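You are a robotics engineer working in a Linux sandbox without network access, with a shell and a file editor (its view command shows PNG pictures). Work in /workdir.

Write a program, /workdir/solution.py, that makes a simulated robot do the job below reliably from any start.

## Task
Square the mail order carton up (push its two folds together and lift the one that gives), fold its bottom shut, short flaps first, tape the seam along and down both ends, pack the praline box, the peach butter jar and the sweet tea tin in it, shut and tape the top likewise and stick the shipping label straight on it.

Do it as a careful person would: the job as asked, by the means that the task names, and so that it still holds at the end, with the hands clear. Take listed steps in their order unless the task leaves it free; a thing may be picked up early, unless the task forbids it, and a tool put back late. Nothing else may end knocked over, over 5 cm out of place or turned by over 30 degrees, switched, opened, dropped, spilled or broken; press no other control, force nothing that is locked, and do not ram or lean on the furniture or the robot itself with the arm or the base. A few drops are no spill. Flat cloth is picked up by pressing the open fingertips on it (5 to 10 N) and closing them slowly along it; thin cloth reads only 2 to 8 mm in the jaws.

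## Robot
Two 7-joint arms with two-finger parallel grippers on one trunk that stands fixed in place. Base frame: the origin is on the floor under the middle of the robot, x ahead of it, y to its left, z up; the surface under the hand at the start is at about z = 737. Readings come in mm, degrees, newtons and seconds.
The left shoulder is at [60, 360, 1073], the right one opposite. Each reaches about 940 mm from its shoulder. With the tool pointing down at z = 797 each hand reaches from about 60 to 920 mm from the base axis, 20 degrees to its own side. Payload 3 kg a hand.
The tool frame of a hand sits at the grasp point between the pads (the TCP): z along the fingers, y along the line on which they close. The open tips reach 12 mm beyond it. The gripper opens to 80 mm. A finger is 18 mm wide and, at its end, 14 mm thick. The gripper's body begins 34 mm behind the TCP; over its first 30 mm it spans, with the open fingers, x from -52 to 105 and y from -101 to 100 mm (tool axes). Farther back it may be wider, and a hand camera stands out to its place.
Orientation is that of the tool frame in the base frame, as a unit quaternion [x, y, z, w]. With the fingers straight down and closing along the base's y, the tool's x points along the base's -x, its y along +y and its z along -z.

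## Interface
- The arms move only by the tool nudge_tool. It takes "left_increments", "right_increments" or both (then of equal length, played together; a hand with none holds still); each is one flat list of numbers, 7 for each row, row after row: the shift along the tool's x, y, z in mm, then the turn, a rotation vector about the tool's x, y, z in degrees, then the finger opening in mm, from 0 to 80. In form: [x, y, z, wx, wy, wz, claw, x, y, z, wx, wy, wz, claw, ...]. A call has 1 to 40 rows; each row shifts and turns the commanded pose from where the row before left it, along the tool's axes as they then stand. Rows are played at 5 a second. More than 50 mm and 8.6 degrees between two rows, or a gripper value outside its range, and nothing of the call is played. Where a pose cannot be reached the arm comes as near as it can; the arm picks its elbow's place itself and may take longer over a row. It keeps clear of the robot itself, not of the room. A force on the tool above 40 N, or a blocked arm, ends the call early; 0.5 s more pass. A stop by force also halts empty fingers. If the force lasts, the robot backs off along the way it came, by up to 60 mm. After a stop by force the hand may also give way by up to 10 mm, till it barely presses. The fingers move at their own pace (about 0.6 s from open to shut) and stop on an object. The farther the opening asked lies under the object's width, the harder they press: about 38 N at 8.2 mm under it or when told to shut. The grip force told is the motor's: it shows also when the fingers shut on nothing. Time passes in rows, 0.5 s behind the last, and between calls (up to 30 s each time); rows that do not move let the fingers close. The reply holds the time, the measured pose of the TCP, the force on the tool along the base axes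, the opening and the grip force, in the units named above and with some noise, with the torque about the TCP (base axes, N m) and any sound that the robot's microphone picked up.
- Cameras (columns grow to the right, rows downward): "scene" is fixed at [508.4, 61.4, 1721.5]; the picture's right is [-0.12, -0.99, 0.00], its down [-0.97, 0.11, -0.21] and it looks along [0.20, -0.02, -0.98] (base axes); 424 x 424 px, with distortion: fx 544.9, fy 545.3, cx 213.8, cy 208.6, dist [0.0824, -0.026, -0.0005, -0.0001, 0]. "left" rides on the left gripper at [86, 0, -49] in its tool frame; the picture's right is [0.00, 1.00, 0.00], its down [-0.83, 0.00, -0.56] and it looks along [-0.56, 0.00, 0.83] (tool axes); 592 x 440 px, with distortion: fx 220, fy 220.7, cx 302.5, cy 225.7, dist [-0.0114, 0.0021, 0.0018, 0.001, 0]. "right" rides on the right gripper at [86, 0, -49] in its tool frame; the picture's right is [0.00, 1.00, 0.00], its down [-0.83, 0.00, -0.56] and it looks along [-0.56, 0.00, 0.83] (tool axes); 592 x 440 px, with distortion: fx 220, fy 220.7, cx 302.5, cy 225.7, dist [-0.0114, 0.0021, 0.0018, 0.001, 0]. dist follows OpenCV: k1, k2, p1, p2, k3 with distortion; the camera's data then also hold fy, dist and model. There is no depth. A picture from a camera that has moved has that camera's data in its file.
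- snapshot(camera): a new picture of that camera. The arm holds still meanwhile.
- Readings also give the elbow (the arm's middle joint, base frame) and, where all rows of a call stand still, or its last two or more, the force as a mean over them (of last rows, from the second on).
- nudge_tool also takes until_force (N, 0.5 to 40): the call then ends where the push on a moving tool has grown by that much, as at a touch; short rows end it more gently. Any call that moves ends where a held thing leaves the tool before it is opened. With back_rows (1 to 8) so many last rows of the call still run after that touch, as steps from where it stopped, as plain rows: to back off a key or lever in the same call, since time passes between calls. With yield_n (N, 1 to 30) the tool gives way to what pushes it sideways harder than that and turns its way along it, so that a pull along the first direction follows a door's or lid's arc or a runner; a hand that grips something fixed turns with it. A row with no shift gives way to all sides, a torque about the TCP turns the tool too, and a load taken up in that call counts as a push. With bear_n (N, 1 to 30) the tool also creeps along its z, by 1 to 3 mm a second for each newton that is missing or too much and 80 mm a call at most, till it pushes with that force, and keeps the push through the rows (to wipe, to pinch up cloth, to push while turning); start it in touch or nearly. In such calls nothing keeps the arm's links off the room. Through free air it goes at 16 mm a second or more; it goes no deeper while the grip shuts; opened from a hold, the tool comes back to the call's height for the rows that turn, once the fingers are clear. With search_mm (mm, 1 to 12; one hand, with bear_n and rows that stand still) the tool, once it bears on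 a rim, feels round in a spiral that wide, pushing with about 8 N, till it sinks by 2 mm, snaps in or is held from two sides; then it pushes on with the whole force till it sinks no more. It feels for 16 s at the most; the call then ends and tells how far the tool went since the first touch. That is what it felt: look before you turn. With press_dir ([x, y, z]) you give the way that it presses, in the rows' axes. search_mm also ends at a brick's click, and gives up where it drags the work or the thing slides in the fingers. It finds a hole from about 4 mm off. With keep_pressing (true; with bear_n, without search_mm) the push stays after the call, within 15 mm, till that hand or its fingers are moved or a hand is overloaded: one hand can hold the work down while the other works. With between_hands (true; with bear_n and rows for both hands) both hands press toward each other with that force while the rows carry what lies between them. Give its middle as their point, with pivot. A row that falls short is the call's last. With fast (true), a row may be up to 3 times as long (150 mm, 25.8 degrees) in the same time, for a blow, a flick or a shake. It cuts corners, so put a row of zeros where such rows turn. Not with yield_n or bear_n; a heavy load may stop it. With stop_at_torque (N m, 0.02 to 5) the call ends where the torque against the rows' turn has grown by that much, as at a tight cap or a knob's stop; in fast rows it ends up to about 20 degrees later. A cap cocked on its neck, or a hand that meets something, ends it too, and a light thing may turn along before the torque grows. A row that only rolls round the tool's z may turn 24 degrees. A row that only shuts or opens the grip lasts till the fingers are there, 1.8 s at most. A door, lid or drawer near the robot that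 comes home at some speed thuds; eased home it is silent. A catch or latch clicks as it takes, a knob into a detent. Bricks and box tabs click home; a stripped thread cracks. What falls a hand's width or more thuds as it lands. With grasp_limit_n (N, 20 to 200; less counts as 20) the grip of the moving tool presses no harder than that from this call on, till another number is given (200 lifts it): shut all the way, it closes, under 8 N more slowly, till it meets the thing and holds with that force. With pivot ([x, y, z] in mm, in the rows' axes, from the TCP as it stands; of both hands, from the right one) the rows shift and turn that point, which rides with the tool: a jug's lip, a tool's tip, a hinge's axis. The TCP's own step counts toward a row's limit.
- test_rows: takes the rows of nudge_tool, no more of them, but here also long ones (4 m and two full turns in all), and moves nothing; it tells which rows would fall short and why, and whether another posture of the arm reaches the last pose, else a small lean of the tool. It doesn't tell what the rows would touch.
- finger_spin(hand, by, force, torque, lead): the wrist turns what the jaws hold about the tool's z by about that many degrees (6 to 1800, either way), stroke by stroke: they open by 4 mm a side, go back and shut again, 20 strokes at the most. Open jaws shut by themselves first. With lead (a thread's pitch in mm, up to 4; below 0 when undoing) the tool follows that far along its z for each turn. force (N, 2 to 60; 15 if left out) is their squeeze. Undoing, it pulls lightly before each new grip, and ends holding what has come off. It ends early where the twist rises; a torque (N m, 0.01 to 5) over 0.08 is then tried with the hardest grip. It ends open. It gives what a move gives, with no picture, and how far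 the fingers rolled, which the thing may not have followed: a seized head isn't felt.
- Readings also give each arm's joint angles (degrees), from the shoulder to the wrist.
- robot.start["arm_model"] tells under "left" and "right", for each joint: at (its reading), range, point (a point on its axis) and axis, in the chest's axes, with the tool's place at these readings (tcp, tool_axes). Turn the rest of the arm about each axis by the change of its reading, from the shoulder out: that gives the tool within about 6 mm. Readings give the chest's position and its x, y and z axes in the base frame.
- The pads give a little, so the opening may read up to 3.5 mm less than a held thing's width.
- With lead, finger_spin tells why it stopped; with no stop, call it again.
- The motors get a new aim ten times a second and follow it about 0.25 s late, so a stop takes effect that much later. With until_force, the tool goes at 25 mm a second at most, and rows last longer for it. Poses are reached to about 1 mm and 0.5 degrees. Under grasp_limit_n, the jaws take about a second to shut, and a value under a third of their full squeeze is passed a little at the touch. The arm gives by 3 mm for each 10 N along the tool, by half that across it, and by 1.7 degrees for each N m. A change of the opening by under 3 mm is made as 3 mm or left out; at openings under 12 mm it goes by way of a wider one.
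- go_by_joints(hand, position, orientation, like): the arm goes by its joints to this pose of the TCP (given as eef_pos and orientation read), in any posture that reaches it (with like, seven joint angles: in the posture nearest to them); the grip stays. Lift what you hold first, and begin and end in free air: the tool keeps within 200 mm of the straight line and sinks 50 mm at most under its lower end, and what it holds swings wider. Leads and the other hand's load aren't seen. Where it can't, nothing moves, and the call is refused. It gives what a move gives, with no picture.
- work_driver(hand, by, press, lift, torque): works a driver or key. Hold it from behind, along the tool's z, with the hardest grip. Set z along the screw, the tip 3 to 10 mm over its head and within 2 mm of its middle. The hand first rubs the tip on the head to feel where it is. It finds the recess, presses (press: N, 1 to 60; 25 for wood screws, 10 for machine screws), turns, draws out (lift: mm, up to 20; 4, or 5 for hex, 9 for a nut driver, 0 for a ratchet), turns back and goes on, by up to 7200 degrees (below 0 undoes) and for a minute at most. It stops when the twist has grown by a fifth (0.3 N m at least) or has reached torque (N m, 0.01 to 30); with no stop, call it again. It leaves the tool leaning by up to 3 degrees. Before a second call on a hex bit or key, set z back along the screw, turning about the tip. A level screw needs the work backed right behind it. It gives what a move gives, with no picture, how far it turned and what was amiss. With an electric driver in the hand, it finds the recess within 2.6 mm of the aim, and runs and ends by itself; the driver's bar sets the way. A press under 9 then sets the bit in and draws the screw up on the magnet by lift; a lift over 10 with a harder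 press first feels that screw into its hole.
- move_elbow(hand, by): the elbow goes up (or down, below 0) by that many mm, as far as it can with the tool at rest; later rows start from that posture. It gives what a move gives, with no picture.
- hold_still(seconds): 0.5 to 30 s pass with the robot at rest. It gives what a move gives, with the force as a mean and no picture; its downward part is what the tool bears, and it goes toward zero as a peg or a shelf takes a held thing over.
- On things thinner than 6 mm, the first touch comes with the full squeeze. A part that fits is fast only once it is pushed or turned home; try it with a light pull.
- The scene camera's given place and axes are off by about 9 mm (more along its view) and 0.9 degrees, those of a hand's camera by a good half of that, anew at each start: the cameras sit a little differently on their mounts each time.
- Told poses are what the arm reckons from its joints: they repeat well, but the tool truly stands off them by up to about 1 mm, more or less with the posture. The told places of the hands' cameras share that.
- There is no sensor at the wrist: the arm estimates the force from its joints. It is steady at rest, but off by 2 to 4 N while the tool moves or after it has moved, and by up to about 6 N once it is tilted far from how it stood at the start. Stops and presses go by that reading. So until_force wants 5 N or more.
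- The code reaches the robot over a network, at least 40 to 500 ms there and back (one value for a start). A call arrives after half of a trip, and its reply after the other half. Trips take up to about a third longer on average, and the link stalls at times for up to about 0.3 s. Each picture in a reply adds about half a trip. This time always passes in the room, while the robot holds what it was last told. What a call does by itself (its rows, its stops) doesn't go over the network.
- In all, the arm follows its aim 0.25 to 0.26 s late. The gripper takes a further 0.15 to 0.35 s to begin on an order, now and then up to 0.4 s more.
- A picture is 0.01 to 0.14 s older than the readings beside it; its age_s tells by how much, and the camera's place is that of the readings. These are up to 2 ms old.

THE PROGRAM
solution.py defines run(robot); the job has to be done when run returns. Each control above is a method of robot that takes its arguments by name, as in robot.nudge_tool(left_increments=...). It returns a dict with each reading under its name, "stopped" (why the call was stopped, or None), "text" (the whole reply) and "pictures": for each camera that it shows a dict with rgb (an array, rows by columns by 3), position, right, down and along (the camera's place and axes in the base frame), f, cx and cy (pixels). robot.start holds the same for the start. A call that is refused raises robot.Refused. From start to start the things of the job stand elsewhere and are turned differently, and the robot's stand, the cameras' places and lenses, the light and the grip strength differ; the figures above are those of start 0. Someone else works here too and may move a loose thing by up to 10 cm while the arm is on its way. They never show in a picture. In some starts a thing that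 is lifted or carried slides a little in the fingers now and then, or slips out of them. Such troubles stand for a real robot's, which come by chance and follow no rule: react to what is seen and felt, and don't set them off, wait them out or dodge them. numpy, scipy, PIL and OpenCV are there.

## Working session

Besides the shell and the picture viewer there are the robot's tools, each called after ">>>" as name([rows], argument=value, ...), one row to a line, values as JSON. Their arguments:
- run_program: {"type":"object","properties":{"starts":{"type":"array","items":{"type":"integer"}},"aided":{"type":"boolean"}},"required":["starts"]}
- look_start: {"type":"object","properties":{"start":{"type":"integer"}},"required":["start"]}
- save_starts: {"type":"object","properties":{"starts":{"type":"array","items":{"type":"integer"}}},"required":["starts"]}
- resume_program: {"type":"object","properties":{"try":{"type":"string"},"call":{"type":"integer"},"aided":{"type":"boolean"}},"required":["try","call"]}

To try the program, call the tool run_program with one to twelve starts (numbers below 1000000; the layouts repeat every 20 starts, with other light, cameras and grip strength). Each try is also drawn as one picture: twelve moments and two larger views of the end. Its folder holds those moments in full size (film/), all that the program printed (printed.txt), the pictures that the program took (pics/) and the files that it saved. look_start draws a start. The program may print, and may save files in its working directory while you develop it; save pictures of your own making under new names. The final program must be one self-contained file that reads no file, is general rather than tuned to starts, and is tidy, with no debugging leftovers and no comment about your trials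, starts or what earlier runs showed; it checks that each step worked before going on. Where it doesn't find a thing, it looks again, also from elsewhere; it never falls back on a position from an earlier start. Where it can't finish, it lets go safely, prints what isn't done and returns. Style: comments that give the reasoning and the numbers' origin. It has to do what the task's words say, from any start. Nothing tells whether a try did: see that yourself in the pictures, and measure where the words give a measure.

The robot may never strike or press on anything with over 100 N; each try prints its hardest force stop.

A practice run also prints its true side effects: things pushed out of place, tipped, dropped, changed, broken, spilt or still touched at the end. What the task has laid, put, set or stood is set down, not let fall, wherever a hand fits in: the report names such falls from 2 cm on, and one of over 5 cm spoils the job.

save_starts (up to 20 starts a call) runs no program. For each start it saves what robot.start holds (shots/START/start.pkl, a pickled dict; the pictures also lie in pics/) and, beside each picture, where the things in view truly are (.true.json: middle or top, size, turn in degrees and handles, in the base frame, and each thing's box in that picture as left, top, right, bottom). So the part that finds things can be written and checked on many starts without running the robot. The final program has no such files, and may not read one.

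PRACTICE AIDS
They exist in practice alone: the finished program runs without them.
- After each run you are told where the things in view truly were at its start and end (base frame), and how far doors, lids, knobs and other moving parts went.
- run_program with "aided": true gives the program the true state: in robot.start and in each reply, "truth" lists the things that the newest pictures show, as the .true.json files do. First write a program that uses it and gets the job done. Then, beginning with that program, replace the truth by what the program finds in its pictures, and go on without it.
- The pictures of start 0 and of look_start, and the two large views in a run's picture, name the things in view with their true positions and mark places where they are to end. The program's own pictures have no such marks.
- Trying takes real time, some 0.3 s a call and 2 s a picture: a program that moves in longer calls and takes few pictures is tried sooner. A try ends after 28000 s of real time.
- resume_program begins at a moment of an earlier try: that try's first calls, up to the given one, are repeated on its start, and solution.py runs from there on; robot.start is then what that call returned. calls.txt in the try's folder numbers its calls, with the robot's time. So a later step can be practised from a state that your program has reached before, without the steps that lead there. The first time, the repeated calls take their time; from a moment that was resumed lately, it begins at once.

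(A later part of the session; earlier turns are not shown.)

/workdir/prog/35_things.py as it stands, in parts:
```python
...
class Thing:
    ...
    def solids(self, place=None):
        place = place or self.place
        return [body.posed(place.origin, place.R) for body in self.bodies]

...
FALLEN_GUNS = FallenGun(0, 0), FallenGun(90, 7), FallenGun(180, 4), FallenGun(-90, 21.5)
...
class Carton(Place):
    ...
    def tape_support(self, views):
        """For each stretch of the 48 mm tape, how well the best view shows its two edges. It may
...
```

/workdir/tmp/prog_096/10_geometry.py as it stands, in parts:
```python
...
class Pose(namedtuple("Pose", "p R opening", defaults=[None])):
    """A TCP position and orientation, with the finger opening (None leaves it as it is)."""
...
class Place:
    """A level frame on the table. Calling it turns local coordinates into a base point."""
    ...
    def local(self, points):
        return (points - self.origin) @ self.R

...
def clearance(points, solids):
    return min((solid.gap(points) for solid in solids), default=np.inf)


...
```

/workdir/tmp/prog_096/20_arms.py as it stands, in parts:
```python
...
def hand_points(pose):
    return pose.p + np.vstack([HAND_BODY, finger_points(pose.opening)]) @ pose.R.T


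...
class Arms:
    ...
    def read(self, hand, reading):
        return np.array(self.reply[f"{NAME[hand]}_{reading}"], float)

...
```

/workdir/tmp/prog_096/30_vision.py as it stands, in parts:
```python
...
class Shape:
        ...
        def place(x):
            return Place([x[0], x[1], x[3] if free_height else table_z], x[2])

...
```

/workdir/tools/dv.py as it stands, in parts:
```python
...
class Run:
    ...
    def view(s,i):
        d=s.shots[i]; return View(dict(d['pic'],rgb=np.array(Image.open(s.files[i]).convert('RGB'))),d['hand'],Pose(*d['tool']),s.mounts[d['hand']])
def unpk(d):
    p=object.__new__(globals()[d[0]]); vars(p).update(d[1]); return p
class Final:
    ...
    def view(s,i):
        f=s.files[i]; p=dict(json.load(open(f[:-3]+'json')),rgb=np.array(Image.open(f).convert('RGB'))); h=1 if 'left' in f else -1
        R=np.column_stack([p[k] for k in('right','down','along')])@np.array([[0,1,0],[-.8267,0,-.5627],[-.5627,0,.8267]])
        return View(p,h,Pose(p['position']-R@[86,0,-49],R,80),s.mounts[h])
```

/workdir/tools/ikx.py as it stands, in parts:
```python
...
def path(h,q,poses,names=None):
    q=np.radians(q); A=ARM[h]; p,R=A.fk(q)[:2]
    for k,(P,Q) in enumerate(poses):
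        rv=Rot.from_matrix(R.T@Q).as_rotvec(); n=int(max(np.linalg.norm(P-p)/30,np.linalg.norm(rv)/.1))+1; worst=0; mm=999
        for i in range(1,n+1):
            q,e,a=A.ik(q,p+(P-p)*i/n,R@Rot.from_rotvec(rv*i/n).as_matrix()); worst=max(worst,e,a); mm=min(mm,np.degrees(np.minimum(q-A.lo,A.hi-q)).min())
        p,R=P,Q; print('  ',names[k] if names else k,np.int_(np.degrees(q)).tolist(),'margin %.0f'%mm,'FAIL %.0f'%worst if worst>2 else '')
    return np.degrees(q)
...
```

```bash
cd /workdir && cat prog/dev.py; cat tools/guncov.py
```

```text
# ---------------------------------------------------------------- development only
import pickle, traceback, base64, zlib, time
SGN=1; LOG=open('log.txt','w')
def log(*a):
    print(*[np.round(x,1).tolist() if isinstance(x,(np.ndarray,float)) else x for x in a],file=LOG,flush=True)
class Spy:
    def __init__(s,robot,n):
        s.r=robot; s.start=robot.start; s.Refused=robot.Refused; s.n=n; s.truth={}; s.hist=[]; s.job=None; s.last={}; s.npic=0; s.take(robot.start)
    def take(s,r):
        s.now={t['name'].replace('mail order carton ','').replace('mail order ',''):t for t in r.get('truth',[])}; s.truth.update(s.now)
    def state(s):
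        T=s.now; g=lambda k:('%.0f'%T[k]['now'] if k in T else '?')
        if not T: return ''
        o='w%s'%g('left wall')
        for e in('bottom','top'): o+=' %s[%s]'%(e[0],' '.join(g(f'{w} {e} flap') for w in('left','right','front','back')))
        if 'inside' in T: o+=' in%s y%.0f'%(np.int_(T['inside']['top']).tolist(),T['inside']['yaw'])
        if 'red tape gun' in T and s.job.gun_astray: o+=' G%s %.0f %s'%(np.int_(T['red tape gun']['centre']).tolist(),T['red tape gun']['yaw'],T['red tape gun']['tilt'])
        return o
    def events(s,r,where):
        # in-hand slides and things that move by themselves
        if 'left_eef_pos' not in r: return
        for k,t in s.now.items():
            if not any(x in k for x in('praline','jar','tin','gun','feeder','shipping')): continue
            c=np.array(t['centre']); key=k,0
            for h in BOTH:
                n=NAME[h]; p=np.array(r[n+'_eef_pos'])
                if r[n+'_grip_force']>8 and np.linalg.norm(c-p)<70: c=(c-p)@Rotation.from_quat(r[n+'_orientation']).as_matrix(); key=k,h; break
            old=s.last.get(k)
            if old and old[0]==key:
                if np.linalg.norm(c-old[1])<(4 if 'ship' not in k else 30): continue
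                log('!!',s.n,where,k,'in hand' if key[1] else 'moved',c-old[1],'tilt',t.get('tilt'))
            s.last[k]=key,c
    def __getattr__(s,name):
        def f(**k):
            r=getattr(s.r,name)(**k); s.n+=1; s.take(r)
            st=[x for x in traceback.extract_stack()[:-1] if hasattr(Job,x.name)]
            where=f'{st[-1].name}:{st[-1].lineno}' if st else ''
            if name=='snapshot': s.npic+=1
            elif name=='test_rows':
                if any('fall short' in x for x in r): log(f'#{s.n}',where,r['text'][:200])
            else:
                o=f"#{s.n} {where} {name[:2]} t{r['time_s']:.0f} "
                for h in BOTH:
                    n=NAME[h]; o+=f"{n[0]}{np.int_(np.round(np.array(r[n+'_eef_pos'])-s.job.arms.aim[h].p)).tolist()}F{np.int_(np.round(r[n+'_contact_force'])).tolist()}w{r[n+'_grip_width']:.0f} "
                ex={k[:28]:str(v)[:110] for k,v in r.items() if not(k.startswith(('left_','right_','chest','stopped in')) or 'joints allow' in k or k in('stops so far','text','time_s','truth','pictures','arm_model')) and v}
                log((o+s.state()).replace(', ',','),ex or '')
            s.events(r,where)
            s.hist.append((s.n,where,name,{k:v for k,v in r.items() if k!='pictures'}))
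            return r
        return f
def run(robot):
    first,n0,state=pickle.loads(zlib.decompress(base64.b64decode(RESUME))) if RESUME else (0,0,None)
    spy=Spy(robot,n0); job=spy.job=Job(spy); shots=[]; fits=[]; stages={}
    def pk(p): return None if p is None else (type(p).__name__,{k:v for k,v in vars(p).items()})
    def unpk(d):
        if d is None: return None
        p=object.__new__(globals()[d[0]]); vars(p).update(d[1]); return p
    things=('praline','jar','tin','gun','label'); places=('flat','edge','spot','tube','box','gun_home')
    pre=None
    if state:
        job.table_z=state['z']; job.arms.mounts=state['mounts']
        job.bare=state.get('bare')
        for k in places: setattr(job,k,unpk(state.get(k)))
        for k in things: getattr(job,k).place=unpk(state[k])
        job.on_table=[getattr(job,k) for k in state['on']]
        if 'PRE' in globals(): pre=PRE
    pic=Arms.picture
    def picture(s,hand):
        v=pic(s,hand); v.index=len(shots)
        if not MOCK: shots.append(dict(hand=hand,tool=tuple(v.tool),mount=s.mounts[hand],call=spy.n,truth=spy.now,pic=dict(position=v.told_position,right=v.told_axes[:,0],down=v.told_axes[:,1],along=v.told_axes[:,2],f=v.focal[0],fy=v.focal[1],cx=v.middle[0],cy=v.middle[1],dist=v.dist)))
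        return v
    Arms.picture=picture
    def truth_of(views):
        T={}
        for v in views: T.update(shots[v.index]['truth'])
        return T
    def wrapfit(cls,name):
        old=getattr(cls,name)
        def f(s,views,*a,**k):
            t=time.time(); p,sup=old(s,views,*a,**k); T=truth_of(views); o=''
            if cls is Carton:
                o=f"c{p.corner:.0f} {[round(x) for x in p.angles.values()]}"
                if 'inside' in T:
                    w=next((T[k]['now'] for k in('left wall','right wall') if k in T),90); mid=np.array(T['inside']['top'])+np.sign(cos(T['inside']['yaw']))*SGN*71.7*cos(w)*p.ex; e=p.local(mid)[:2]; o+=f" err{np.round(e,1).tolist()} {wrap(T['inside']['yaw']-p.yaw,180):.1f}"
                    spy.now=T; o+=' '+spy.state()
                    if CHEAT and (np.linalg.norm(e)>4 or sup<.25):
                        p=Carton(Place([*mid[:2],p.origin[2]],wrap(T['inside']['yaw'],180)),s.hinge,s.angles.values()); o+=f' CHEAT s{sup:.2f}'; sup=1
            elif cls is Tube:
                o=f"a{p.angle:.1f}"
                if 'carton' in T: o+=f" err{np.round(p.local(np.array(T['carton']['centre']))[:2],1).tolist()} {wrap(T['carton']['yaw']+90-p.yaw):.1f} wall {T.get('left wall',T.get('right wall',{})).get('now')}"
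            nm=cls.__name__ if cls is not Shape else next((k for k in things if getattr(job,k).shape is s),'shape')
            if nm in things:
                t_=next((v for k_,v in T.items() if getattr(job,nm).name in k_),None)
                if t_: o=f"err{np.round(p.local(np.array(t_['centre']))[:2],1).tolist()} {wrap(t_['yaw']-p.yaw,90):.1f} tilt{t_['tilt']}"
            log('  FIT',nm,[v.index for v in views],p.origin,float(p.yaw),f's{sup:.2f}',o,f'{time.time()-t:.1f}s')
            fits.append(dict(kind=nm,views=[v.index for v in views],guess=pk(s) if cls is not Shape else None,args=[pk(x) if isinstance(x,Place) else x for x in a],got=pk(p),sup=sup,stage=stage))
            return p,sup
        setattr(cls,name,f)
    ts=Carton.tape_support
    def tape_support(s,views):
        r={'m':1} if MOCK else ts(s,views); log('  TAPE',[v.index for v in views],[round(float(x),2) for x in r.values()]); return r
    Carton.tape_support=tape_support
    ro=roller_offset
    def ro2(v,m,a):
        r=ro(v,m,a); log('  ROLLER',v.index,r[0],f's{r[1]:.2f}'); return r
    globals()['roller_offset']=ro2
    if MOCK: MOCK(globals(),job)
    else: wrapfit(Carton,'fitted'); wrapfit(Tube,'fitted'); wrapfit(Shape,'find')
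    def save(key):
        stages[key]=(stage,spy.n,dict(z=job.table_z,bare=job.bare,mounts=job.arms.mounts,on=[k for k in things if getattr(job,k) in job.on_table],**{k:pk(getattr(job,k)) for k in places},**{k:pk(getattr(job,k).place) for k in things}))
        pickle.dump(dict(stages=stages),open('dev.pkl','wb'))
    def tb(e): return [f'{x.name}:{x.lineno}' for x in traceback.extract_tb(e.__traceback__)][1:]
    def spied(f):
        def g(job):
            try: f(job)
            except Exception as e:
                log('== TROUBLE',repr(e)[:120],tb(e))
                if 100+stage not in stages: save(100+stage)
                if MOCK: raise KeyboardInterrupt
                raise
        return g
    Job.recover=spied(Job.recover); skew=Job.label_skew
    def label_skew(s):
        x=0 if MOCK else skew(s); log('  SKEW',float(x)); return x
    Job.label_skew=label_skew
    try:
        for stage in range(first,min(LAST+1,len(STEPS)-2*bool(MOCK))):
            save(stage); task,step=STEPS[stage]
            log('== STAGE',stage,step.__name__,'call',spy.n)
            if pre and stage==first: pre(job)
            if not attempt(job,task,spied(step)): log('== GAVE UP',task); job.back_off(); break
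        else: log('== DONE')
    except BaseException as e:
        log('== FAILED',repr(e)[:200],tb(e))
    pickle.dump(dict(hist=spy.hist,shots=shots,fits=fits,stages=stages,mounts=job.arms.mounts),open('dev.pkl','wb'))
import sys,os; sys.path.insert(0,'/workdir/tools'); os.chdir('/workdir')
from far import *
def one(n):
    st=pickle.load(open(f'shots/{n}/start.pkl','rb')); T=truth(n); m=M(st); job=Job(m); z=job.table_z=T['praline box']['foot_top_z'][0]
    if n==0: T['mail order carton']=dict(centre=[734,2],yaw=-108)
    P=lambda k,d=0:Place([*T[k]['centre'][:2],z],T[k]['yaw']+d); c=P('mail order carton',90); e=EDGE[n]
    job.label.place=P('shipping label',90); job.on_table=[job.label,job.gun]
    job.flat=c.shifted(0,-70); job.edge=Place([e[0],e[1],z],e[2]); job.gun_home=job.gun.place=P('red tape gun') if 'red tape gun' in T else Place([*GUN[n][:2],z],GUN[n][2])
    job.clear_spot=lambda:0; job.make_room(); job.box=Carton(job.spot,UPRIGHT,(87,87,45,45)); job.can_fetch=lambda *a:True
    rg=np.random.default_rng(n); out=[]
    while len(out)<40:
        g=FALLEN_GUNS[rg.choice(4,p=[.35,.2,.35,.1])]; g.place=Place(job.spot(rg.uniform(-60,200),rg.uniform(-450,-130),0),rg.uniform(-180,180))
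        pts=g.place.origin+(g.lift+np.vstack([b.skin() for b in job.gun.bodies])@g.R.T)@g.place.R.T
        if clearance(pts,job.obstacles(job.gun))<0: continue
        try: job.way_home(g); ok=1
        except Trouble: ok=0
        out.append((n,g.roll,*job.spot.local(g.place.origin)[:2],g.place.origin[0],g.place.yaw,ok))
    return out
if __name__=='__main__':
    from multiprocessing import Pool
    A=np.array(sum(Pool(2).map(one,range(20)),[])); print('all',A[:,-1].mean(),{r:round(A[A[:,1]==r,-1].mean(),2) for r in (0,90,180,-90)})
    print({y:round(float(A[(A[:,5]>=y)&(A[:,5]<y+45),-1].mean()),2) for y in range(-180,180,45)})
    print(np.int_(A[A[:,-1]==0][::max(1,int((A[:,-1]==0).sum()//24)),:-1]).tolist())
```

```bash
cd /workdir && export OMP_NUM_THREADS=1 && python - <<'E'
import sys; sys.path.insert(0,'tools')
from dv import *
r=Run('097_start235')
for n,w,name,h in r.hist:
    if 'close_on' in w and name=='nudge_tool':
        R=Rotation.from_quat(h['right_orientation']).as_matrix()
        print(n,w,np.round(h['right_eef_pos'],0),'z',np.round(R[:,2],2).tolist(),'x',np.round(R[:,0],2).tolist(),h['right_joint angles'],h['right_contact_force'],h['right_ft_torque'],str(h['stopped'])[:60])
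        g=FALLEN_GUNS[0]; g.place=Place([826,-242.8,741.1],198.1)
        P=Pose(np.array(h['right_eef_pos']),R,42)
        print('   local',g.place.local(P.p), 'clear',[round(clearance(hand_points(P),[s]),1) for s in g.solids()])
E
```

```text
578 close_on:1406 [ 933. -189.  843.] z [0.67, 0.22, -0.71] x [0.67, 0.22, 0.7] [1.6, 72.9, 15.6, 55.2, -14.0, 9.3, -185.2] [-0.6, 1.2, 1.7] [0.02, 0.08, -0.07] None
   local [-118.1  -18.3  101.5] clear [np.float64(51.0), np.float64(96.4)]
579 close_on:1406 [ 933. -188.  790.] z [0.67, 0.22, -0.71] x [0.68, 0.23, 0.7] [3.6, 82.0, 14.9, 45.4, -10.9, 9.9, -188.6] [-1.7, 1.3, 0.6] [0.06, -0.07, -0.08] stopped in row 14 (right hand): the force on the tool change
   local [-118.3  -18.9   49.4] clear [np.float64(14.2), np.float64(45.2)]
580 close_on:1410 [ 933. -188.  791.] z [0.67, 0.22, -0.71] x [0.67, 0.23, 0.7] [3.6, 82.1, 14.9, 45.4, -10.9, 9.8, -188.6] [-2.3, 1.7, 2.0] [0.01, -0.01, -0.14] None
   local [-118.3  -18.8   49.5] clear [np.float64(14.0), np.float64(45.1)]
609 close_on:1406 [ 934. -188.  845.] z [0.67, 0.22, -0.71] x [0.67, 0.22, 0.71] [0.9, 73.4, 16.9, 54.2, -17.3, 9.8, -183.1] [-1.2, 0.5, 0.9] [0.03, 0.06, -0.13] None
   local [-120.   -18.9  103.8] clear [np.float64(53.7), np.float64(98.6)]
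610 close_on:1406 [ 934. -188.  791.] z [0.67, 0.22, -0.71] x [0.67, 0.22, 0.7] [2.2, 83.7, 18.2, 43.1, -17.6, 10.9, -185.3] [0.5, 1.3, 2.2] [-0.02, 0.29, -0.05] stopped in row 14 (right hand): the force on the tool change
   local [-120.2  -18.7   49.5] clear [np.float64(15.3), np.float64(45.4)]
611 close_on:1410 [ 935. -188.  791.] z [0.67, 0.22, -0.71] x [0.67, 0.22, 0.71] [2.2, 83.7, 18.2, 43.2, -17.6, 10.7, -185.3] [-0.1, 1.5, 1.6] [0.01, 0.25, -0.03] None
   local [-120.3  -18.6   49.7] clear [np.float64(15.3), np.float64(45.5)]
663 close_on:1406 [ 934. -188.  843.] z [0.67, 0.23, -0.7] x [0.67, 0.22, 0.71] [-1.5, 74.5, 20.8, 53.7, -26.3, 10.2, -178.0] [-1.1, 0.2, -0.2] [0.19, -0.02, 0.06] None
   local [-119.6  -19.   102.2] clear [np.float64(51.9), np.float64(96.6)]
664 close_on:1406 [ 934. -188.  791.] z [0.67, 0.22, -0.71] x [0.67, 0.22, 0.7] [0.2, 84.4, 22.0, 42.8, -25.9, 11.5, -181.0] [-2.0, 1.3, 1.8] [-0.02, 0.04, -0.04] stopped in row 13 (right hand): the force on the tool change
   local [-119.7  -18.5   49.8] clear [np.float64(15.1), np.float64(45.6)]
665 close_on:1410 [ 934. -188.  791.] z [0.67, 0.22, -0.71] x [0.67, 0.22, 0.71] [0.2, 84.4, 22.0, 42.9, -26.0, 11.2, -180.9] [-2.1, 1.5, 1.5] [-0.03, 0.03, -0.08] None
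   local [-119.9  -18.5   50.1] clear [np.float64(15.1), np.float64(45.6)]
```

```bash
cd /workdir && cp tmp/prog_096/35_things.py tmp/prog_096/40_job.py prog/ && sed -n 65,225p prog/20_arms.py
```

```text
def tip_at(point, R, opening=0, edge=0):
    """The pose that brings the fingertips to a point: their middle (edge 0), their edge on the
    camera's side (1) or their other edge (-1)."""
    return Pose(point - R @ [edge * FINGER_HALF, 0, TIP], R, opening)


def leaning(place, hand, lean, pitch=0, camera=1):
    """Fingers down, the wrist leaning to the hand's own side (lean) and toward the robot
    (pitch); the camera is on the outer side (1) or on the inner one (-1)."""
    side = hand * place.ey
    return turn(place.ey, -pitch) @ axes(slanting(-side, lean), camera * side)


def viewpoint(hand, target, azimuth, slant, distance):
    """The pose from which the hand's camera looks at the target. The azimuth of the camera runs
    from straight ahead (0) over the hand's own side to the robot (180); slant is off vertical."""
    out, tilt = heading(hand * azimuth), slant - CAMERA_SLANT
    R = axes(slanting(-out, tilt), out)
    return Pose(target + distance * (UP * cos(slant) + out * sin(slant)) - R @ CAMERA, R, 80)


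class Arms:
    """Moves the hands through absolute poses, and keeps the newest readings."""

    def __init__(self, robot):
        self.robot, self.reply = robot, robot.start
        self.aim = {hand: self.pose(hand).opened(80) for hand in BOTH}     # the commanded poses
        self.mounts = {hand: np.zeros(6) for hand in BOTH}
        self.held = {}                  # the width of what each hand holds
        self.heard = ""                 # the sounds since the last move began

    def read(self, hand, reading):
        return np.array(self.reply[f"{NAME[hand]}_{reading}"], float)

    def pose(self, hand):
        return Pose(self.read(hand, "eef_pos"), Rotation.from_quat(self.read(hand, "orientation")).as_matrix(),
                    float(self.read(hand, "grip_width")))

    def lag(self, hand):
        """How far a hand is pushed off its aim: about 1 mm for 1.8 N, and far steadier than the
        force reading."""
        return self.pose(hand).p - self.aim[hand].p

    def call(self, control, **arguments):
        """Make a call. Fingers that have closed to a third of what they held have lost it."""
        self.reply = getattr(self.robot, control)(**arguments)
        self.heard += str(self.reply.get("heard") or "")
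        for hand, width in list(self.held.items()):
            lost = f"({NAME[hand]} hand): the held thing left" in str(self.reply["stopped"])
            if lost or self.pose(hand).opening < width / 3 - 0.5:
                del self.held[hand]
                self.resync()
                raise Trouble(f"it has slipped out of the {NAME[hand]} hand")

    def resync(self, hands=BOTH):
        """Count further moves from where the hands really are."""
        self.aim = self.aim | {hand: self.pose(hand).opened(self.aim[hand].opening) for hand in hands}

    def waypoints(self, paths, step, spin):
        """Cut the hands' paths into rows of at most step mm and spin degrees, played in step."""
        paths = {hand: [path] if isinstance(path, Pose) else path for hand, path in paths.items()}
        ways = {hand: [self.aim[hand]] for hand in paths}
        for i in range(max(map(len, paths.values()))):
            legs = {hand: (ways[hand][-1], path[min(i, len(path) - 1)]) for hand, path in paths.items()}
            longest = max(max(np.linalg.norm(b.p - a.p) / step, np.linalg.norm(a.turn_to(b)) / spin)
                          for a, b in legs.values())
            n = int(longest - 1e-6) + 1
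            for hand, (a, b) in legs.items():
                ways[hand] += [a.toward(b, (k + 1) / n) for k in range(n)]
        return {hand: way[1:] for hand, way in ways.items()}

    def rows(self, ways):
        """The arguments of nudge_tool that lead the hands through these poses."""
        return {f"{NAME[hand]}_increments": [float(v) for a, b in itertools.pairwise([self.aim[hand]] + way)
                                             for v in (*((b.p - a.p) @ a.R), *a.turn_to(b), b.opening)]
                for hand, way in ways.items()}

    def move(self, paths, step=25, spin=8, **options):
        """Lead each hand through its pose or list of poses, by at most step mm and spin degrees
        a row (0.2 s). With until_force, tell whether something was touched."""
        ways, self.heard = self.waypoints(paths, step, spin), ""
        while left_over := max(map(len, ways.values())):
            played = min(left_over, 40)         # the most that one call takes
            rows = self.rows({hand: way[:played] for hand, way in ways.items()})
            aim = self.aim = self.aim | {hand: way[played - 1] for hand, way in ways.items()}
            self.call("nudge_tool", **rows, **options)
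            if stopped := self.reply["stopped"]:
                self.resync()                   # a stop drops the commands of both hands
                if "left the tool" not in stopped:
                    if "until_force" in options:
                        return True
                    raise Trouble(stopped)
                # Shut fingers that come off a flap count as having lost it; the move goes on.
                played = max(0, int(re.search(r"\d+", stopped)[0]) - 2)
                ways = {hand: [aim[hand]] * left_over for hand in BOTH} | ways
            for hand in ways:
                if any(key.startswith(f"{NAME[hand]} hand out of reach") for key in self.reply):
                    self.resync([hand])
                    raise Unreachable(f"the {NAME[hand]} hand cannot get there")
            ways = {hand: way[played:] for hand, way in ways.items()}
        return False

    def reaches(self, hand, path):
        answer = self.robot.test_rows(**self.rows(self.waypoints({hand: path}, 1000, 90)))
        return not any("fall short" in key for key in answer)

    def grip(self, hand, force, least, most):
        """Shut the fingers; tells whether they stop on something of the expected width."""
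        self.move({hand: [self.aim[hand].opened(0)] * 3}, grasp_limit_n=force)
        if least < self.pose(hand).opening < most:
            self.held[hand] = self.pose(hand).opening
        return hand in self.held

    def release(self, hand, opening):
        self.held.pop(hand, None)
        self.move({hand: [self.aim[hand].opened(opening)] * 3})

    def press(self, hand, touching, depth):
        """Bear down on what lies about at this pose, so that the arm gives by depth."""
        self.move({hand: touching.raised(-depth / 2)}, 3)
        self.move({hand: self.aim[hand].raised(self.lag(hand)[2] - depth)}, 3)

    def wait(self, seconds):
        self.call("hold_still", seconds=seconds)

    def settle(self, hands):
        """Let free hands come to rest, so that pictures are sharp and aims are true."""
        self.wait(0.5)
        self.resync(hands)

    def go_by_joints(self, hand, pose, posture):
        """Tells whether the arm found a way; if not, it has not moved."""
        goal = {"position": pose.p.tolist(), "orientation": Rotation.from_matrix(pose.R).as_quat().tolist()}
        if posture:
            goal["like"] = np.r_[np.multiply(posture, 3 * [hand, 1]), self.read(hand, "joint angles")[6]].tolist()
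        try:
            self.call("go_by_joints", hand=NAME[hand], **goal)
        except self.robot.Refused:
            return False
        self.resync([hand])
        return True

    def set_posture(self, hand, posture):
        """The elbow wanders off over many moves until joints meet their limits. Bring it back
        to this posture, if that can be done; the hand has to be in free air."""
        joints = hand * self.read(hand, "joint angles")
        if abs(joints[2] - posture[2]) > 25 or abs(joints[4] - posture[4]) > 110:
            self.go_by_joints(hand, self.aim[hand], posture)

    def picture(self, hand):
        picture = self.robot.snapshot(camera=NAME[hand])["pictures"][NAME[hand]]
        return View(picture, hand, self.pose(hand), self.mounts[hand])

    def look(self, paths):
        """Bring free hands to their viewpoints and take a picture with each."""
        if any(paths.values()):
            self.move(paths, 36, 8.4)
            for hand in paths:
                self.set_posture(hand, ELBOW_UP)
        self.settle(paths)
        return [self.picture(hand) for hand in paths]
```

```bash
cd /workdir && sed -n 1,210p prog/40_job.py
```

```text
# ======================================================================================
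# The job
# ======================================================================================

TABLE_HEIGHT = 737                      # as told; the survey measures it
TABLE_CELLS = np.arange(0, 1500, 4.0), np.arange(-1500, 1500, 4.0)      # x and y of the table's map
GENTLE, FIRM, HARDEST = 20, 30, 200     # grip limits: the least there is, enough for a flap, and none

# The gun is held at the front end of its handle, near its centre of mass, or it would droop.
# Pitched by 15 degrees, the palm clears the roll.
GUN_GRIP = Pose(np.array([-33.0, -17.0, 23.0]), axes(slanting(heading(0), 15), heading(180)), 44)


def gun_at(place, x, z, dip):
    """The right hand's pose with the roller's axle at (x, z) over the place's x axis. The gun
    stands upright; its nose points away from the robot, dipped by that angle."""
    nose = place.ex * cos(dip) - UP * sin(dip)
    R = np.column_stack([nose, np.cross(-place.ey, nose), -place.ey])
    return Pose(place(x, 0, z) - R @ (ROLLER - GUN_GRIP.p), R @ GUN_GRIP.R)


class Job:
    """What is known of the table, and the steps. A step that cannot confirm its result raises Trouble."""

    def __init__(self, robot):
        self.arms = Arms(robot)
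        self.move = self.arms.move
        self.praline, self.jar, self.tin = self.goods = praline_box(), butter_jar(), tea_tin()
        self.toppled = {self.praline: praline_box(40, 50), self.jar: toppled_jar(), self.tin: toppled_tin()}
        self.gun, self.label = tape_gun(), label_on_feeder()
        self.on_table = [self.label, self.gun, *self.goods]
        self.table_z = TABLE_HEIGHT
        self.bare = None                # over TABLE_CELLS: where the survey saw bare table
        self.edge = None                # the table's front edge
        self.spot = None                # where the carton is worked on
        self.flat = self.tube = self.box = None     # the carton: flat, opened, standing
        self.gun_home = None            # where the gun belongs
        self.gun_astray = False         # whether it has been taken and not put back
        self.tape_laid = False          # whether a strip is on that has yet to be checked
        self.taken_from = {}            # for each hand, the pose at which it took what it carries

    # ---------------------------------------------------------------------------------
    # Looking
    # ---------------------------------------------------------------------------------

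    def survey(self):
        """Look at each half of the table from five sides, calibrate the cameras and find
        everything. If something does not show, look again from further left, then further right."""
        sides = (180, 25, 430), (205, 52, 340), (140, 35, 300), (45, 38, 290), (90, 15, 320)
        for shift in (0, 100, -100):
            halves = {LEFT: [665, shift + 180, TABLE_HEIGHT + 20], RIGHT: [665, shift - 300, TABLE_HEIGHT + 20]}
            views = []
            for side in sides:
                views += self.arms.look({hand: viewpoint(hand, halves[hand], *side) for hand in BOTH})
            mounts = calibrate(views, TABLE_HEIGHT)
            if mounts is None:
                continue
            self.arms.mounts = mounts
            # The feeder and the gun have the longest sharp outlines, so they tell the table's height.
            self.table_z = np.mean([thing.shape.find(views, TABLE_HEIGHT + 3, free_height=True)[0].origin[2]
                                    for thing in (self.label, self.gun)])
            self.flat, flat_support = FLAT_CARTON.find(views, self.table_z)
            self.edge, edge_support = TABLE_EDGE.find(views, self.table_z)
            found = [self.locate(thing, views) for thing in self.on_table]
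            if all(found) and flat_support > 0.25 and edge_support > 0.4:
                self.map_table(views)
                return
        raise Trouble("not everything could be found on the table")

    def map_table(self, views):
        """Goods may be set where two views show wood, and in the gaps (up to 23 cells, a good's
        length) that the goods themselves leave in it."""
        cells = table_grid(*TABLE_CELLS, self.table_z)
        bare = np.uint8(sum(view.sample(view.tint(wood), cells) for view in views) > 1.5)
        by_goods = np.any([np.linalg.norm(cells - good.place.origin, axis=2) < 100 for good in self.goods], axis=0)
        self.bare = bare | (cv2.morphologyEx(bare, cv2.MORPH_CLOSE, np.ones((23, 23))) & by_goods)

    def locate(self, thing, views, near=None):
        """Update a thing's place from these views. Gives the support, or 0 if they don't show it."""
        place, support = thing.shape.find(views, self.table_z, near)
        if support <= thing.least_support:
            return 0
        if thing.place and thing in self.goods:
            # Of its like sides the same one stays ahead, so that a planned grasp holds good.
            period = {self.praline: 180, self.tin: 90, self.jar: 1e-3}[thing]
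            place = Place(place.origin, thing.place.yaw + wrap(place.yaw - thing.place.yaw, period))
        thing.place = place
        return support

    def hand_beside(self, thing):
        return LEFT if thing.place.origin[1] > self.spot.origin[1] else RIGHT

    def see_again(self, thing, hand):
        """Look for a thing from where the hand is, and failing that from elsewhere."""
        if not self.locate(thing, self.arms.look({hand: []}), thing.place):
            self.seek(thing)

    def seek(self, thing, fallen=()):
        """Find a thing that is no longer where it was, from three sides and from further and
        further away. If it has been dropped, it is also sought from over the carton, in each of
        the stances that it may have fallen into; the best match among these is given."""
        hand = self.hand_beside(thing)
        last_seen = np.minimum(thing.place.origin, [700, np.inf, np.inf])       # keeps the viewpoints within reach
        rounds = [(last_seen, 30, 400), (last_seen, 30, 500)]
        if fallen:
            self.park()
            rounds.append((self.spot.origin, 18, 400))
        for target, slant, distance in rounds:
            views = []
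            for azimuth in (170, 130, 90):
                views += self.arms.look({hand: viewpoint(hand, target, azimuth, slant, distance)})
            supports = {stance: self.locate(stance, views) for stance in fallen or [thing]}
            if any(supports.values()):
                return max(supports, key=supports.get)
        raise Trouble(f"the {thing.name} cannot be found")

    def watching(self, hand, azimuth=105):
        """The pose from which a hand sees the whole carton; it is clear of every flap."""
        place, height = (self.box, self.box.hinge - 30) if self.box else (self.spot, 100)
        return viewpoint(hand, place(0, 0, height), azimuth, 42, 360)

    def parked(self, hand):
        """Where a hand leaves the room over the carton to the other one."""
        return self.watching(hand).moved(hand * 90 * self.spot.ey - 50 * self.spot.ex)

    def park(self):
        for hand in BOTH:
            self.travel(hand, self.parked(hand), 25)

    def see_box(self, expected=None, holder=None, leeway=28):
        """Measure the carton's place and its flaps' angles, which should lie within the leeway
        of those expected. A hand that holds the carton looks from where it is. If the fit is
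        poor, more views are added and the search widens: first in angle, then in place."""
        guess = self.box if expected is None else Carton(self.box, self.box.hinge, expected, self.box.corner)
        views = [self.arms.picture(holder)] if holder else []
        for azimuth, reach, swing, enough in ((105, 20, leeway, 0.28), (130, 48, 90, 0.28), (80, 120, leeway, 0.23)):
            views += self.arms.look({hand: self.watching(hand, azimuth) for hand in BOTH if hand != holder})
            box, support = guess.fitted(views, reach, swing)
            if support > enough:
                self.box = box
                return box
        raise Trouble("the carton cannot be made out")

    def see_tube(self, hands=BOTH):
        """Measure the lying carton's place and how far it is open, which shows at its near end."""
        views = []
        for azimuth in (135, 100):
            end = self.tube(-40, -20, 50)
            views += self.arms.look({hand: viewpoint(hand, end, azimuth, 48, 380) for hand in hands})
            tube, support = self.tube.fitted(views)
            if support > 0.2:
                self.tube = tube
                return tube
        raise Trouble("the carton cannot be made out")

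    # ---------------------------------------------------------------------------------
    # After a mishap
    # ---------------------------------------------------------------------------------

    def back_off(self):
        """Put back what is carried, let go of the rest and draw both hands out of the way."""
        for hand in (RIGHT, LEFT):      # the gun leaves while the left hand still pins the carton
            self.arms.resync()
            if hand in self.arms.held and hand in self.taken_from:
                origin = self.taken_from[hand]
                self.travel(hand, origin, 16)
                self.put_down(hand, origin)
            self.taken_from.pop(hand, None)
            self.arms.release(hand, min(80, self.arms.pose(hand).opening + 14))
            if self.arms.aim[hand].p[2] < self.table_z + 280:
                with contextlib.suppress(Unreachable):
                    self.move({hand: self.arms.aim[hand].backed(38)}, 10)       # out from between the flaps
                self.move({hand: self.over(self.arms.aim[hand])}, 16)
        if self.spot:
            self.park()

    def recover(self):
        """Free the hands and see anew where the things are."""
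        self.back_off()
        if not self.spot:
            return
        if self.box:
            self.see_box(leeway=90)
        elif self.tube:
            self.see_tube()
        for good in self.goods:
            if good in self.on_table:
                self.recover_good(good)
        if not self.tube:
            self.survey()
        self.clear_spot(margin=-4)

    def recover_good(self, good):
        """Find a good that may have fallen: into the carton, onto its foot or onto its side."""
        for _ in range(3):
            found = self.seek(good, [good, self.toppled[good]])
            good.place = found.place
            self.park()
            if self.box and self.box.hinge == UPRIGHT and self.box.contains(good.place):
                self.on_table.remove(good)
            elif good is self.praline:      # too long to be gripped by its ends, it is packed as it lies
                good.shape, good.width, found.shape, found.width = found.shape, found.width, good.shape, good.width
            elif found is not good:
                self.stand_up(good)
                continue
            return
        raise Trouble(f"the {good.name} does not stay upright")
```

```bash
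cd /workdir && sed -n 240,322p prog/40_job.py; cat prog/90_run.py
```

```text
                return
        raise Trouble(f"the {good.name} cannot be stood up where it lies")

    # ---------------------------------------------------------------------------------
    # Picking things up
    # ---------------------------------------------------------------------------------

    def obstacles(self, but, for_packing=False):
        """The blocks that the hands must miss: now, or once the carton stands ready for packing."""
        solids = [solid for thing in self.on_table if thing is not but for solid in thing.solids()]
        carton = Carton(self.box or self.spot, UPRIGHT, SPREAD) if for_packing else self.box or self.tube
        if carton:
            points = carton.local(carton.figure().points)
            solids.append(block(*zip(points.min(0), points.max(0))).posed(carton.origin, carton.R))
        return solids

    def grasps(self, good, for_packing):
        """Grasps in a good's own frame, by (offset from its middle, depth under its top, pitch).

        For packing it is held by its very top, since the palm is wider than the carton and
        stays above the rim. The low praline box only gets down to the floor when it is held
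        off-centre and hangs at a slant. For setting aside, any grasp that finds room will do."""
        if good is self.praline:
            styles = [(-29, -1, 23)]
            if not for_packing:
                styles += itertools.product((0, -20, 20, -35, 35), (8, -5), (0, 20, -20))
        else:
            styles = [(0, 4, 0)] if for_packing else list(itertools.product([0], (8, 0), range(-42, 43, 14)))
        for yaw in range(0, 360, {self.praline: 180, self.tin: 90, self.jar: 30}[good]):
            x = heading(yaw)
            for offset, depth, pitch in styles:
                yield Pose(offset * x + (good.size[2] - depth) * UP, axes(slanting(x, pitch), x), good.width + 15)

    def good_grasps(self, good, place, for_packing, margin=1.5):
        """The feasible (hand, grasp) pairs for a good at this place; the margin covers the error
        of that place. Roomy (up to 12 mm), upright, deep and central grasps come first."""
        solids, rated = self.obstacles(good, for_packing), []
        for hand, grasp in itertools.product(BOTH, self.grasps(good, for_packing)):
            across_carton = hand * self.spot.local(place.origin)[1] < -160
            if not across_carton and (room := ease(hand, place.pose(grasp), solids)) > margin:
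                merit = min(room, 12) - 4 * grasp.R[2, 2] - 0.3 * grasp.p[2] - 0.05 * np.linalg.norm(grasp.p[:2])
                rated.append((merit, hand, grasp))
        return [(hand, grasp) for _, hand, grasp in sorted(rated, key=lambda r: -r[0])]

    def stretched_grasps(self, good):
        """(hand, grasp) pairs for a good that an upright hand is far from reaching. The hand lies
        low, camera up, and takes it by its near half: as near its middle and as square as the
        arm's length allows. Fingers that close up to 20 degrees askew turn it into line."""
        solids = self.obstacles(good)
        if max(reach_left(hand, Pose(good.place.origin, axes(-UP, heading(0)))) for hand in BOTH) > -40:
            return
        for offset, askew, pitch, yaw, hand in itertools.product((0, 8, 16, 20, 24, 27), (0, 10, -10, 20, -20),
                                                                 (45, 55, 65, 72), range(0, 360, 90), BOTH):
            x = heading(yaw + askew)
            grasp = Pose((good.size[2] - 4) * UP - offset * x, axes(slanting(x, pitch), x), 80)
            if ease(hand, good.place.pose(grasp), solids) > 0 and good.size[1 - yaw // 90 % 2] < 60:
                yield hand, grasp

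    def over(self, pose):
        """The pose at travelling height, at least 60 mm above the carton as it now lies or stands."""
        return pose.raised(max(0, self.table_z + (300 if self.box else 220) - pose.p[2]))

    def way_over(self, hand, pose):
        return rolling_over(hand, self.over(self.arms.aim[hand]), self.over(pose))

    def travel(self, hand, pose, step=36):
        """Bring a hand over a pose. If its wrist would lock on the way, it goes by the joints,
        and 100 mm higher, because such a move may sink by 50 mm and swings the load."""
        for _ in range(2):
            way = self.way_over(hand, pose)
            if self.arms.reaches(hand, way):
                break
            with contextlib.suppress(Unreachable):
                self.move({hand: way[0].raised(100)}, step)
            # From a cramped posture some goals are refused; then one on the way there has to do.
            for posture, at, turned in itertools.product((ELBOW_UP, None), way[::-1], way[::-1]):
                if self.arms.go_by_joints(hand, at.raised(100)._replace(R=turned.R), posture):
                    break
        self.move({hand: self.way_over(hand, pose)}, step, 6 if hand in self.arms.held else 8)

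    def can_fetch(self, hand, pose, onward):
        return self.arms.reaches(hand, [*self.way_over(hand, pose), pose, *onward])



# ======================================================================================
# The run
# ======================================================================================

STEPS = (("find the things", Job.survey),
         ("make room for the carton", Job.make_room),
         ("open the carton", Job.open_carton),
         ("square it up", Job.square_carton),
         ("stand it up", Job.stand_carton_up),
         ("see it stand bottom up", Job.see_box),
         ("fold the short bottom flaps", Job.fold_short_bottom_flaps),
         ("fold the long bottom flaps", Job.fold_long_bottom_flaps),
         ("tape the bottom", Job.tape),
         ("have the tape gun out of the way", Job.retrieve_gun),
         ("turn the carton over", Job.turn_over),
         ("see it stand upright", Job.see_box),
         ("spread the top flaps", Job.spread_top),
         ("pack the goods", Job.pack),
         ("fold the short top flaps", Job.fold_short_top_flaps),
         ("fold the long top flaps", Job.fold_long_top_flaps),
         ("tape the top", Job.tape),
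         ("stick the label on", Job.stick_label),
         ("see the label sit straight", Job.check_label),
         ("leave the tape gun in its place", Job.retrieve_gun))
ATTEMPTS = 4                            # for each step: chance mishaps hardly come four times in a row


def attempt(job, task, step):
    """Do a step; after a mishap, take stock and do it again. Tells whether it got done."""
    for count in range(ATTEMPTS):
        try:
            if count:
                job.recover()
            step(job)
            return True
        except Exception as mishap:     # a refused call or a useless picture counts like any Trouble
            print(f"Trying to {task}: {mishap}.")
    return False


def run(robot):
    job = Job(robot)
    for index, (task, step) in enumerate(STEPS):
        if not attempt(job, task, step):
            print("Not done:", "; ".join(task for task, _ in STEPS[index:]))
            try:
                job.back_off()
            except (Trouble, robot.Refused) as mishap:
                print(f"The hands could not be drawn clear: {mishap}.")
            return
    print("The parcel is packed, taped and labelled.")
```

```bash
cd /workdir && export OMP_NUM_THREADS=1 && grep -l "TAPE" runs/*/log.txt | wc -l && grep -H "TAPE" runs/*/log.txt | awk -F'[][]' '{n=split($2,a,","); print n, substr($1,6,3)}' | sort | uniq -c | tr '\n' ';' ; echo; grep -n "class View" -A62 prog/30_vision.py | grep -v '^\d*-\s*$' | head -80; cat tmp/ne2.py
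```

```text
66
      1 2 058;     12 2 059;     11 2 060;     10 3 061;     18 3 062;     24 3 065;     25 3 066;      4 3 072;      5 3 083;      9 3 087;      1 3 095;
14:class View:
15-    """One picture of a hand camera, with the hand's own fingers masked out."""
16-
17-    def __init__(self, picture, hand, tool, mount):
18-        self.rgb, self.hand, self.tool = np.ascontiguousarray(picture["rgb"], np.uint8), hand, tool
19-        self.told_position = np.array(picture["position"], float)
20-        self.told_axes = np.column_stack([picture[k] for k in ("right", "down", "along")])
21-        self.focal = np.array([picture["f"], picture.get("fy", picture["f"])])
22-        self.middle = np.array([picture["cx"], picture["cy"]])
23-        self.dist = picture.get("dist", np.zeros(5))
24-        self.set_mount(mount)
25-        self.prepare()
26-
27-    def set_mount(self, mount):
28-        """mount: the camera's true offset from its told pose, a shift and a turn in its axes."""
29-        self.position = self.told_position + self.told_axes @ mount[:3]
30-        self.axes = self.told_axes @ Rotation.from_rotvec(mount[3:], degrees=True).as_matrix()
31-
32-    def pixels(self, points):
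33-        d = (points - self.position) @ self.axes
34-        depth = np.maximum(d[..., 2], 1e-3)
35-        x, y = np.clip(d[..., 0] / depth, -2.5, 2.5), np.clip(d[..., 1] / depth, -2.5, 2.5)
36-        k1, k2, p1, p2, k3 = self.dist
37-        r = x * x + y * y
38-        k = 1 + r * (k1 + r * (k2 + r * k3))
39-        bent = [x * k + 2 * p1 * x * y + p2 * (r + 2 * x * x),
40-                y * k + p1 * (r + 2 * y * y) + 2 * p2 * x * y]
41-        return np.stack(bent, -1) * self.focal + self.middle
42-
43-    def prepare(self):
44-        """Make the mask of free pixels and the edge fields.
45-
46-        An edge field holds the gradient's direction as a doubled angle, with a length that
47-        saturates at 1. An outline then scores about 1 on a true edge of either polarity,
48-        however faint, and about 0 on clutter. The wide field serves to search, the narrow
49-        one to refine."""
50-        self.free = np.ones(self.rgb.shape[:2], np.float32)
51-        half = self.tool.opening / 2
52-        parts = [hull_corners((-22, 22), (-70, 70), (-34, -32))]
53-        for s in BOTH:
54-            parts.append(np.vstack([hull_corners((-11, 11), (s * (half - 2), s * (half + 17)), [14]),
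55-                                    hull_corners((-13, 13), (s * (half - 2), s * (half + 29)), [-30])]))
56-        for part in parts:
57-            outline = np.int32(self.pixels(self.tool.p + part @ self.tool.R.T))
58-            cv2.fillConvexPoly(self.free, cv2.convexHull(outline), 0)
59-        # Card and table differ more in hue than in brightness, so colour counts double.
60-        lab = cv2.cvtColor(self.rgb.astype(np.float32) / 255, cv2.COLOR_RGB2Lab) * np.float32([1, 2, 2])
61-        lab = cv2.GaussianBlur(lab, (0, 0), 0.8)
62-        gx, gy = (cv2.Scharr(lab, -1, i, 1 - i, scale=1 / 32) for i in (1, 0))
63-        doubled = np.dstack([(gy * gy - gx * gx).sum(2), -(2 * gx * gy).sum(2)]) * self.free[..., None]
64-        energy = (gx * gx + gy * gy).sum(2)
65-        grain = 1.0 + 3 * np.percentile(energy, 25)
66-        self.wide = cv2.GaussianBlur(doubled / (energy + grain)[..., None], (0, 0), 1.0)
67-        self.narrow = doubled / (cv2.dilate(energy, np.ones((3, 3))) + grain)[..., None]
68-
69-    def sample(self, image, points):
70-        """The image's values where these points show; zero outside the picture."""
71-        return self.sample_pixels(image, self.pixels(points))
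72-
73-    @staticmethod
74-    def sample_pixels(image, uv):
75-        rows = np.float32(uv).reshape(-1, uv.shape[-2], 2)
76-        return cv2.remap(image, rows, None, cv2.INTER_LINEAR).reshape(uv.shape[:-1] + image.shape[2:])
exec(open('/workdir/tools/dv.py').read())
def one(d):
    try:
        r=Final(os.path.basename(d)); I=sorted(r.files); J=[json.load(open(r.files[i][:-3]+'json')) for i in I]; A=np.array([j['along'] for j in J]); P=np.array([j['position'] for j in J]); out=[]
        for k in [k for k in range(12,len(I)) if abs(A[k,2]+.707)<.012 and A[k,0]>.45 and max(P[k-1,0],P[k-2,0])>800]:
            h=1 if 'left' in r.files[I[k]] else -1; yaw=np.degrees(np.arctan2(A[k,1],A[k,0]))+h*30; t=P[k]+260*A[k]; c=t+60*heading(yaw)
            far=max((k-2,k-1),key=lambda n:P[n,0]); V=[r.view(I[far]),r.view(I[k])]
            b=Carton(Place([c[0],c[1],r.z],yaw),UPRIGHT if t[2]-r.z<140 else BOTTOM_UP,SHUT)
            out.append((d[-12:],I[k],*[round(float(x),2) for x in b.tape_support(V).values()]))
        return out
    except Exception as e: return []
from multiprocessing import Pool
R=sum(Pool(2).map(one,sorted(glob.glob('/workdir/runs/09[06]_*')+glob.glob('/workdir/runs/07[01]_*'))),[]); print(len(R))
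for c in range(2,6): print([(r[0],r[1],r[c]) for r in sorted(R,key=lambda r:r[c])[:6]],np.median([r[c] for r in R]))grep: warning: stray \ before d
```

```bash
cd /workdir && export OMP_NUM_THREADS=1 && cat > tmp/ne3.py <<'E'
exec(open('/workdir/tools/dv.py').read())
def one(f):
    out=[]
    try:
        name=f.split('/')[-2]; r=Run(name)
        for line in open(f):
            m=re.match(r'\s+TAPE (\[.*?\]) (\[.*\])',line)
            if not m: continue
            I=eval(m[1])
            if len(I)!=3: continue
            b=unpk([x for x in r.fits if x['kind']=='Carton' and max(x['views'])<I[0]][-1]['got'])
            V=[r.view(i) for i in I]
            out.append((name,I[0],np.array([list(b.tape_support([v]).values()) for v in V]),np.array([b.local(v.position)-[0,0,b.top] for v in V])))
    except Exception as e: print(f,e)
    return out
from multiprocessing import Pool
R=sum(Pool(2).map(one,[f for f in sorted(glob.glob('/workdir/runs/*/log.txt')) if 'TAPE' in open(f).read()]),[]); pickle.dump(R,open('/workdir/tmp/ne3.pkl','wb')); print(len(R))
np.set_printoptions(precision=2)
A=np.array([r[2] for r in R]); print('camera places',np.int_(R[-1][3]).tolist())
for v in range(3):
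    for p in range(4): print('view',v,'part',p,np.sort(A[:,v,p])[:7],'median %.2f max %.2f'%(np.median(A[:,v,p]),A[:,v,p].max()))
print([(r[0],r[1],np.round(r[2][0,0],2),np.round(r[2][2,3],2)) for r in R if min(r[2][0,0],r[2][2,3])<.5])
E
python tmp/ne3.py
```

```text
/workdir/runs/095_start227/log.txt list index out of range
95
camera places [[205, -53, 131], [-144, 310, 241], [-230, 75, 188]]
view 0 part 0 [0.44 0.51 0.58 0.81 0.85 0.85 0.86] median 0.92 max 0.95
view 0 part 1 [0.07 0.11 0.13 0.14 0.14 0.14 0.16] median 0.36 max 0.50
view 0 part 2 [0. 0. 0. 0. 0. 0. 0.] median 0.00 max 0.00
view 0 part 3 [0. 0. 0. 0. 0. 0. 0.] median 0.00 max 0.00
view 1 part 0 [0. 0. 0. 0. 0. 0. 0.] median 0.00 max 0.00
view 1 part 1 [0.23 0.57 0.64 0.65 0.67 0.68 0.72] median 0.81 max 0.94
view 1 part 2 [0.19 0.51 0.54 0.54 0.54 0.55 0.55] median 0.73 max 0.90
view 1 part 3 [0.3  0.33 0.34 0.4  0.41 0.48 0.5 ] median 0.83 max 0.96
view 2 part 0 [0. 0. 0. 0. 0. 0. 0.] median 0.00 max 0.00
view 2 part 1 [0.17 0.91 0.92 0.92 0.92 0.93 0.93] median 0.97 max 0.98
view 2 part 2 [-0.02  0.75  0.75  0.76  0.77  0.78  0.78] median 0.88 max 0.98
view 2 part 3 [0.68 0.7  0.72 0.77 0.78 0.78 0.79] median 0.86 max 0.92
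[('065_start124', 41, np.float64(0.44), np.float64(0.83))]
```

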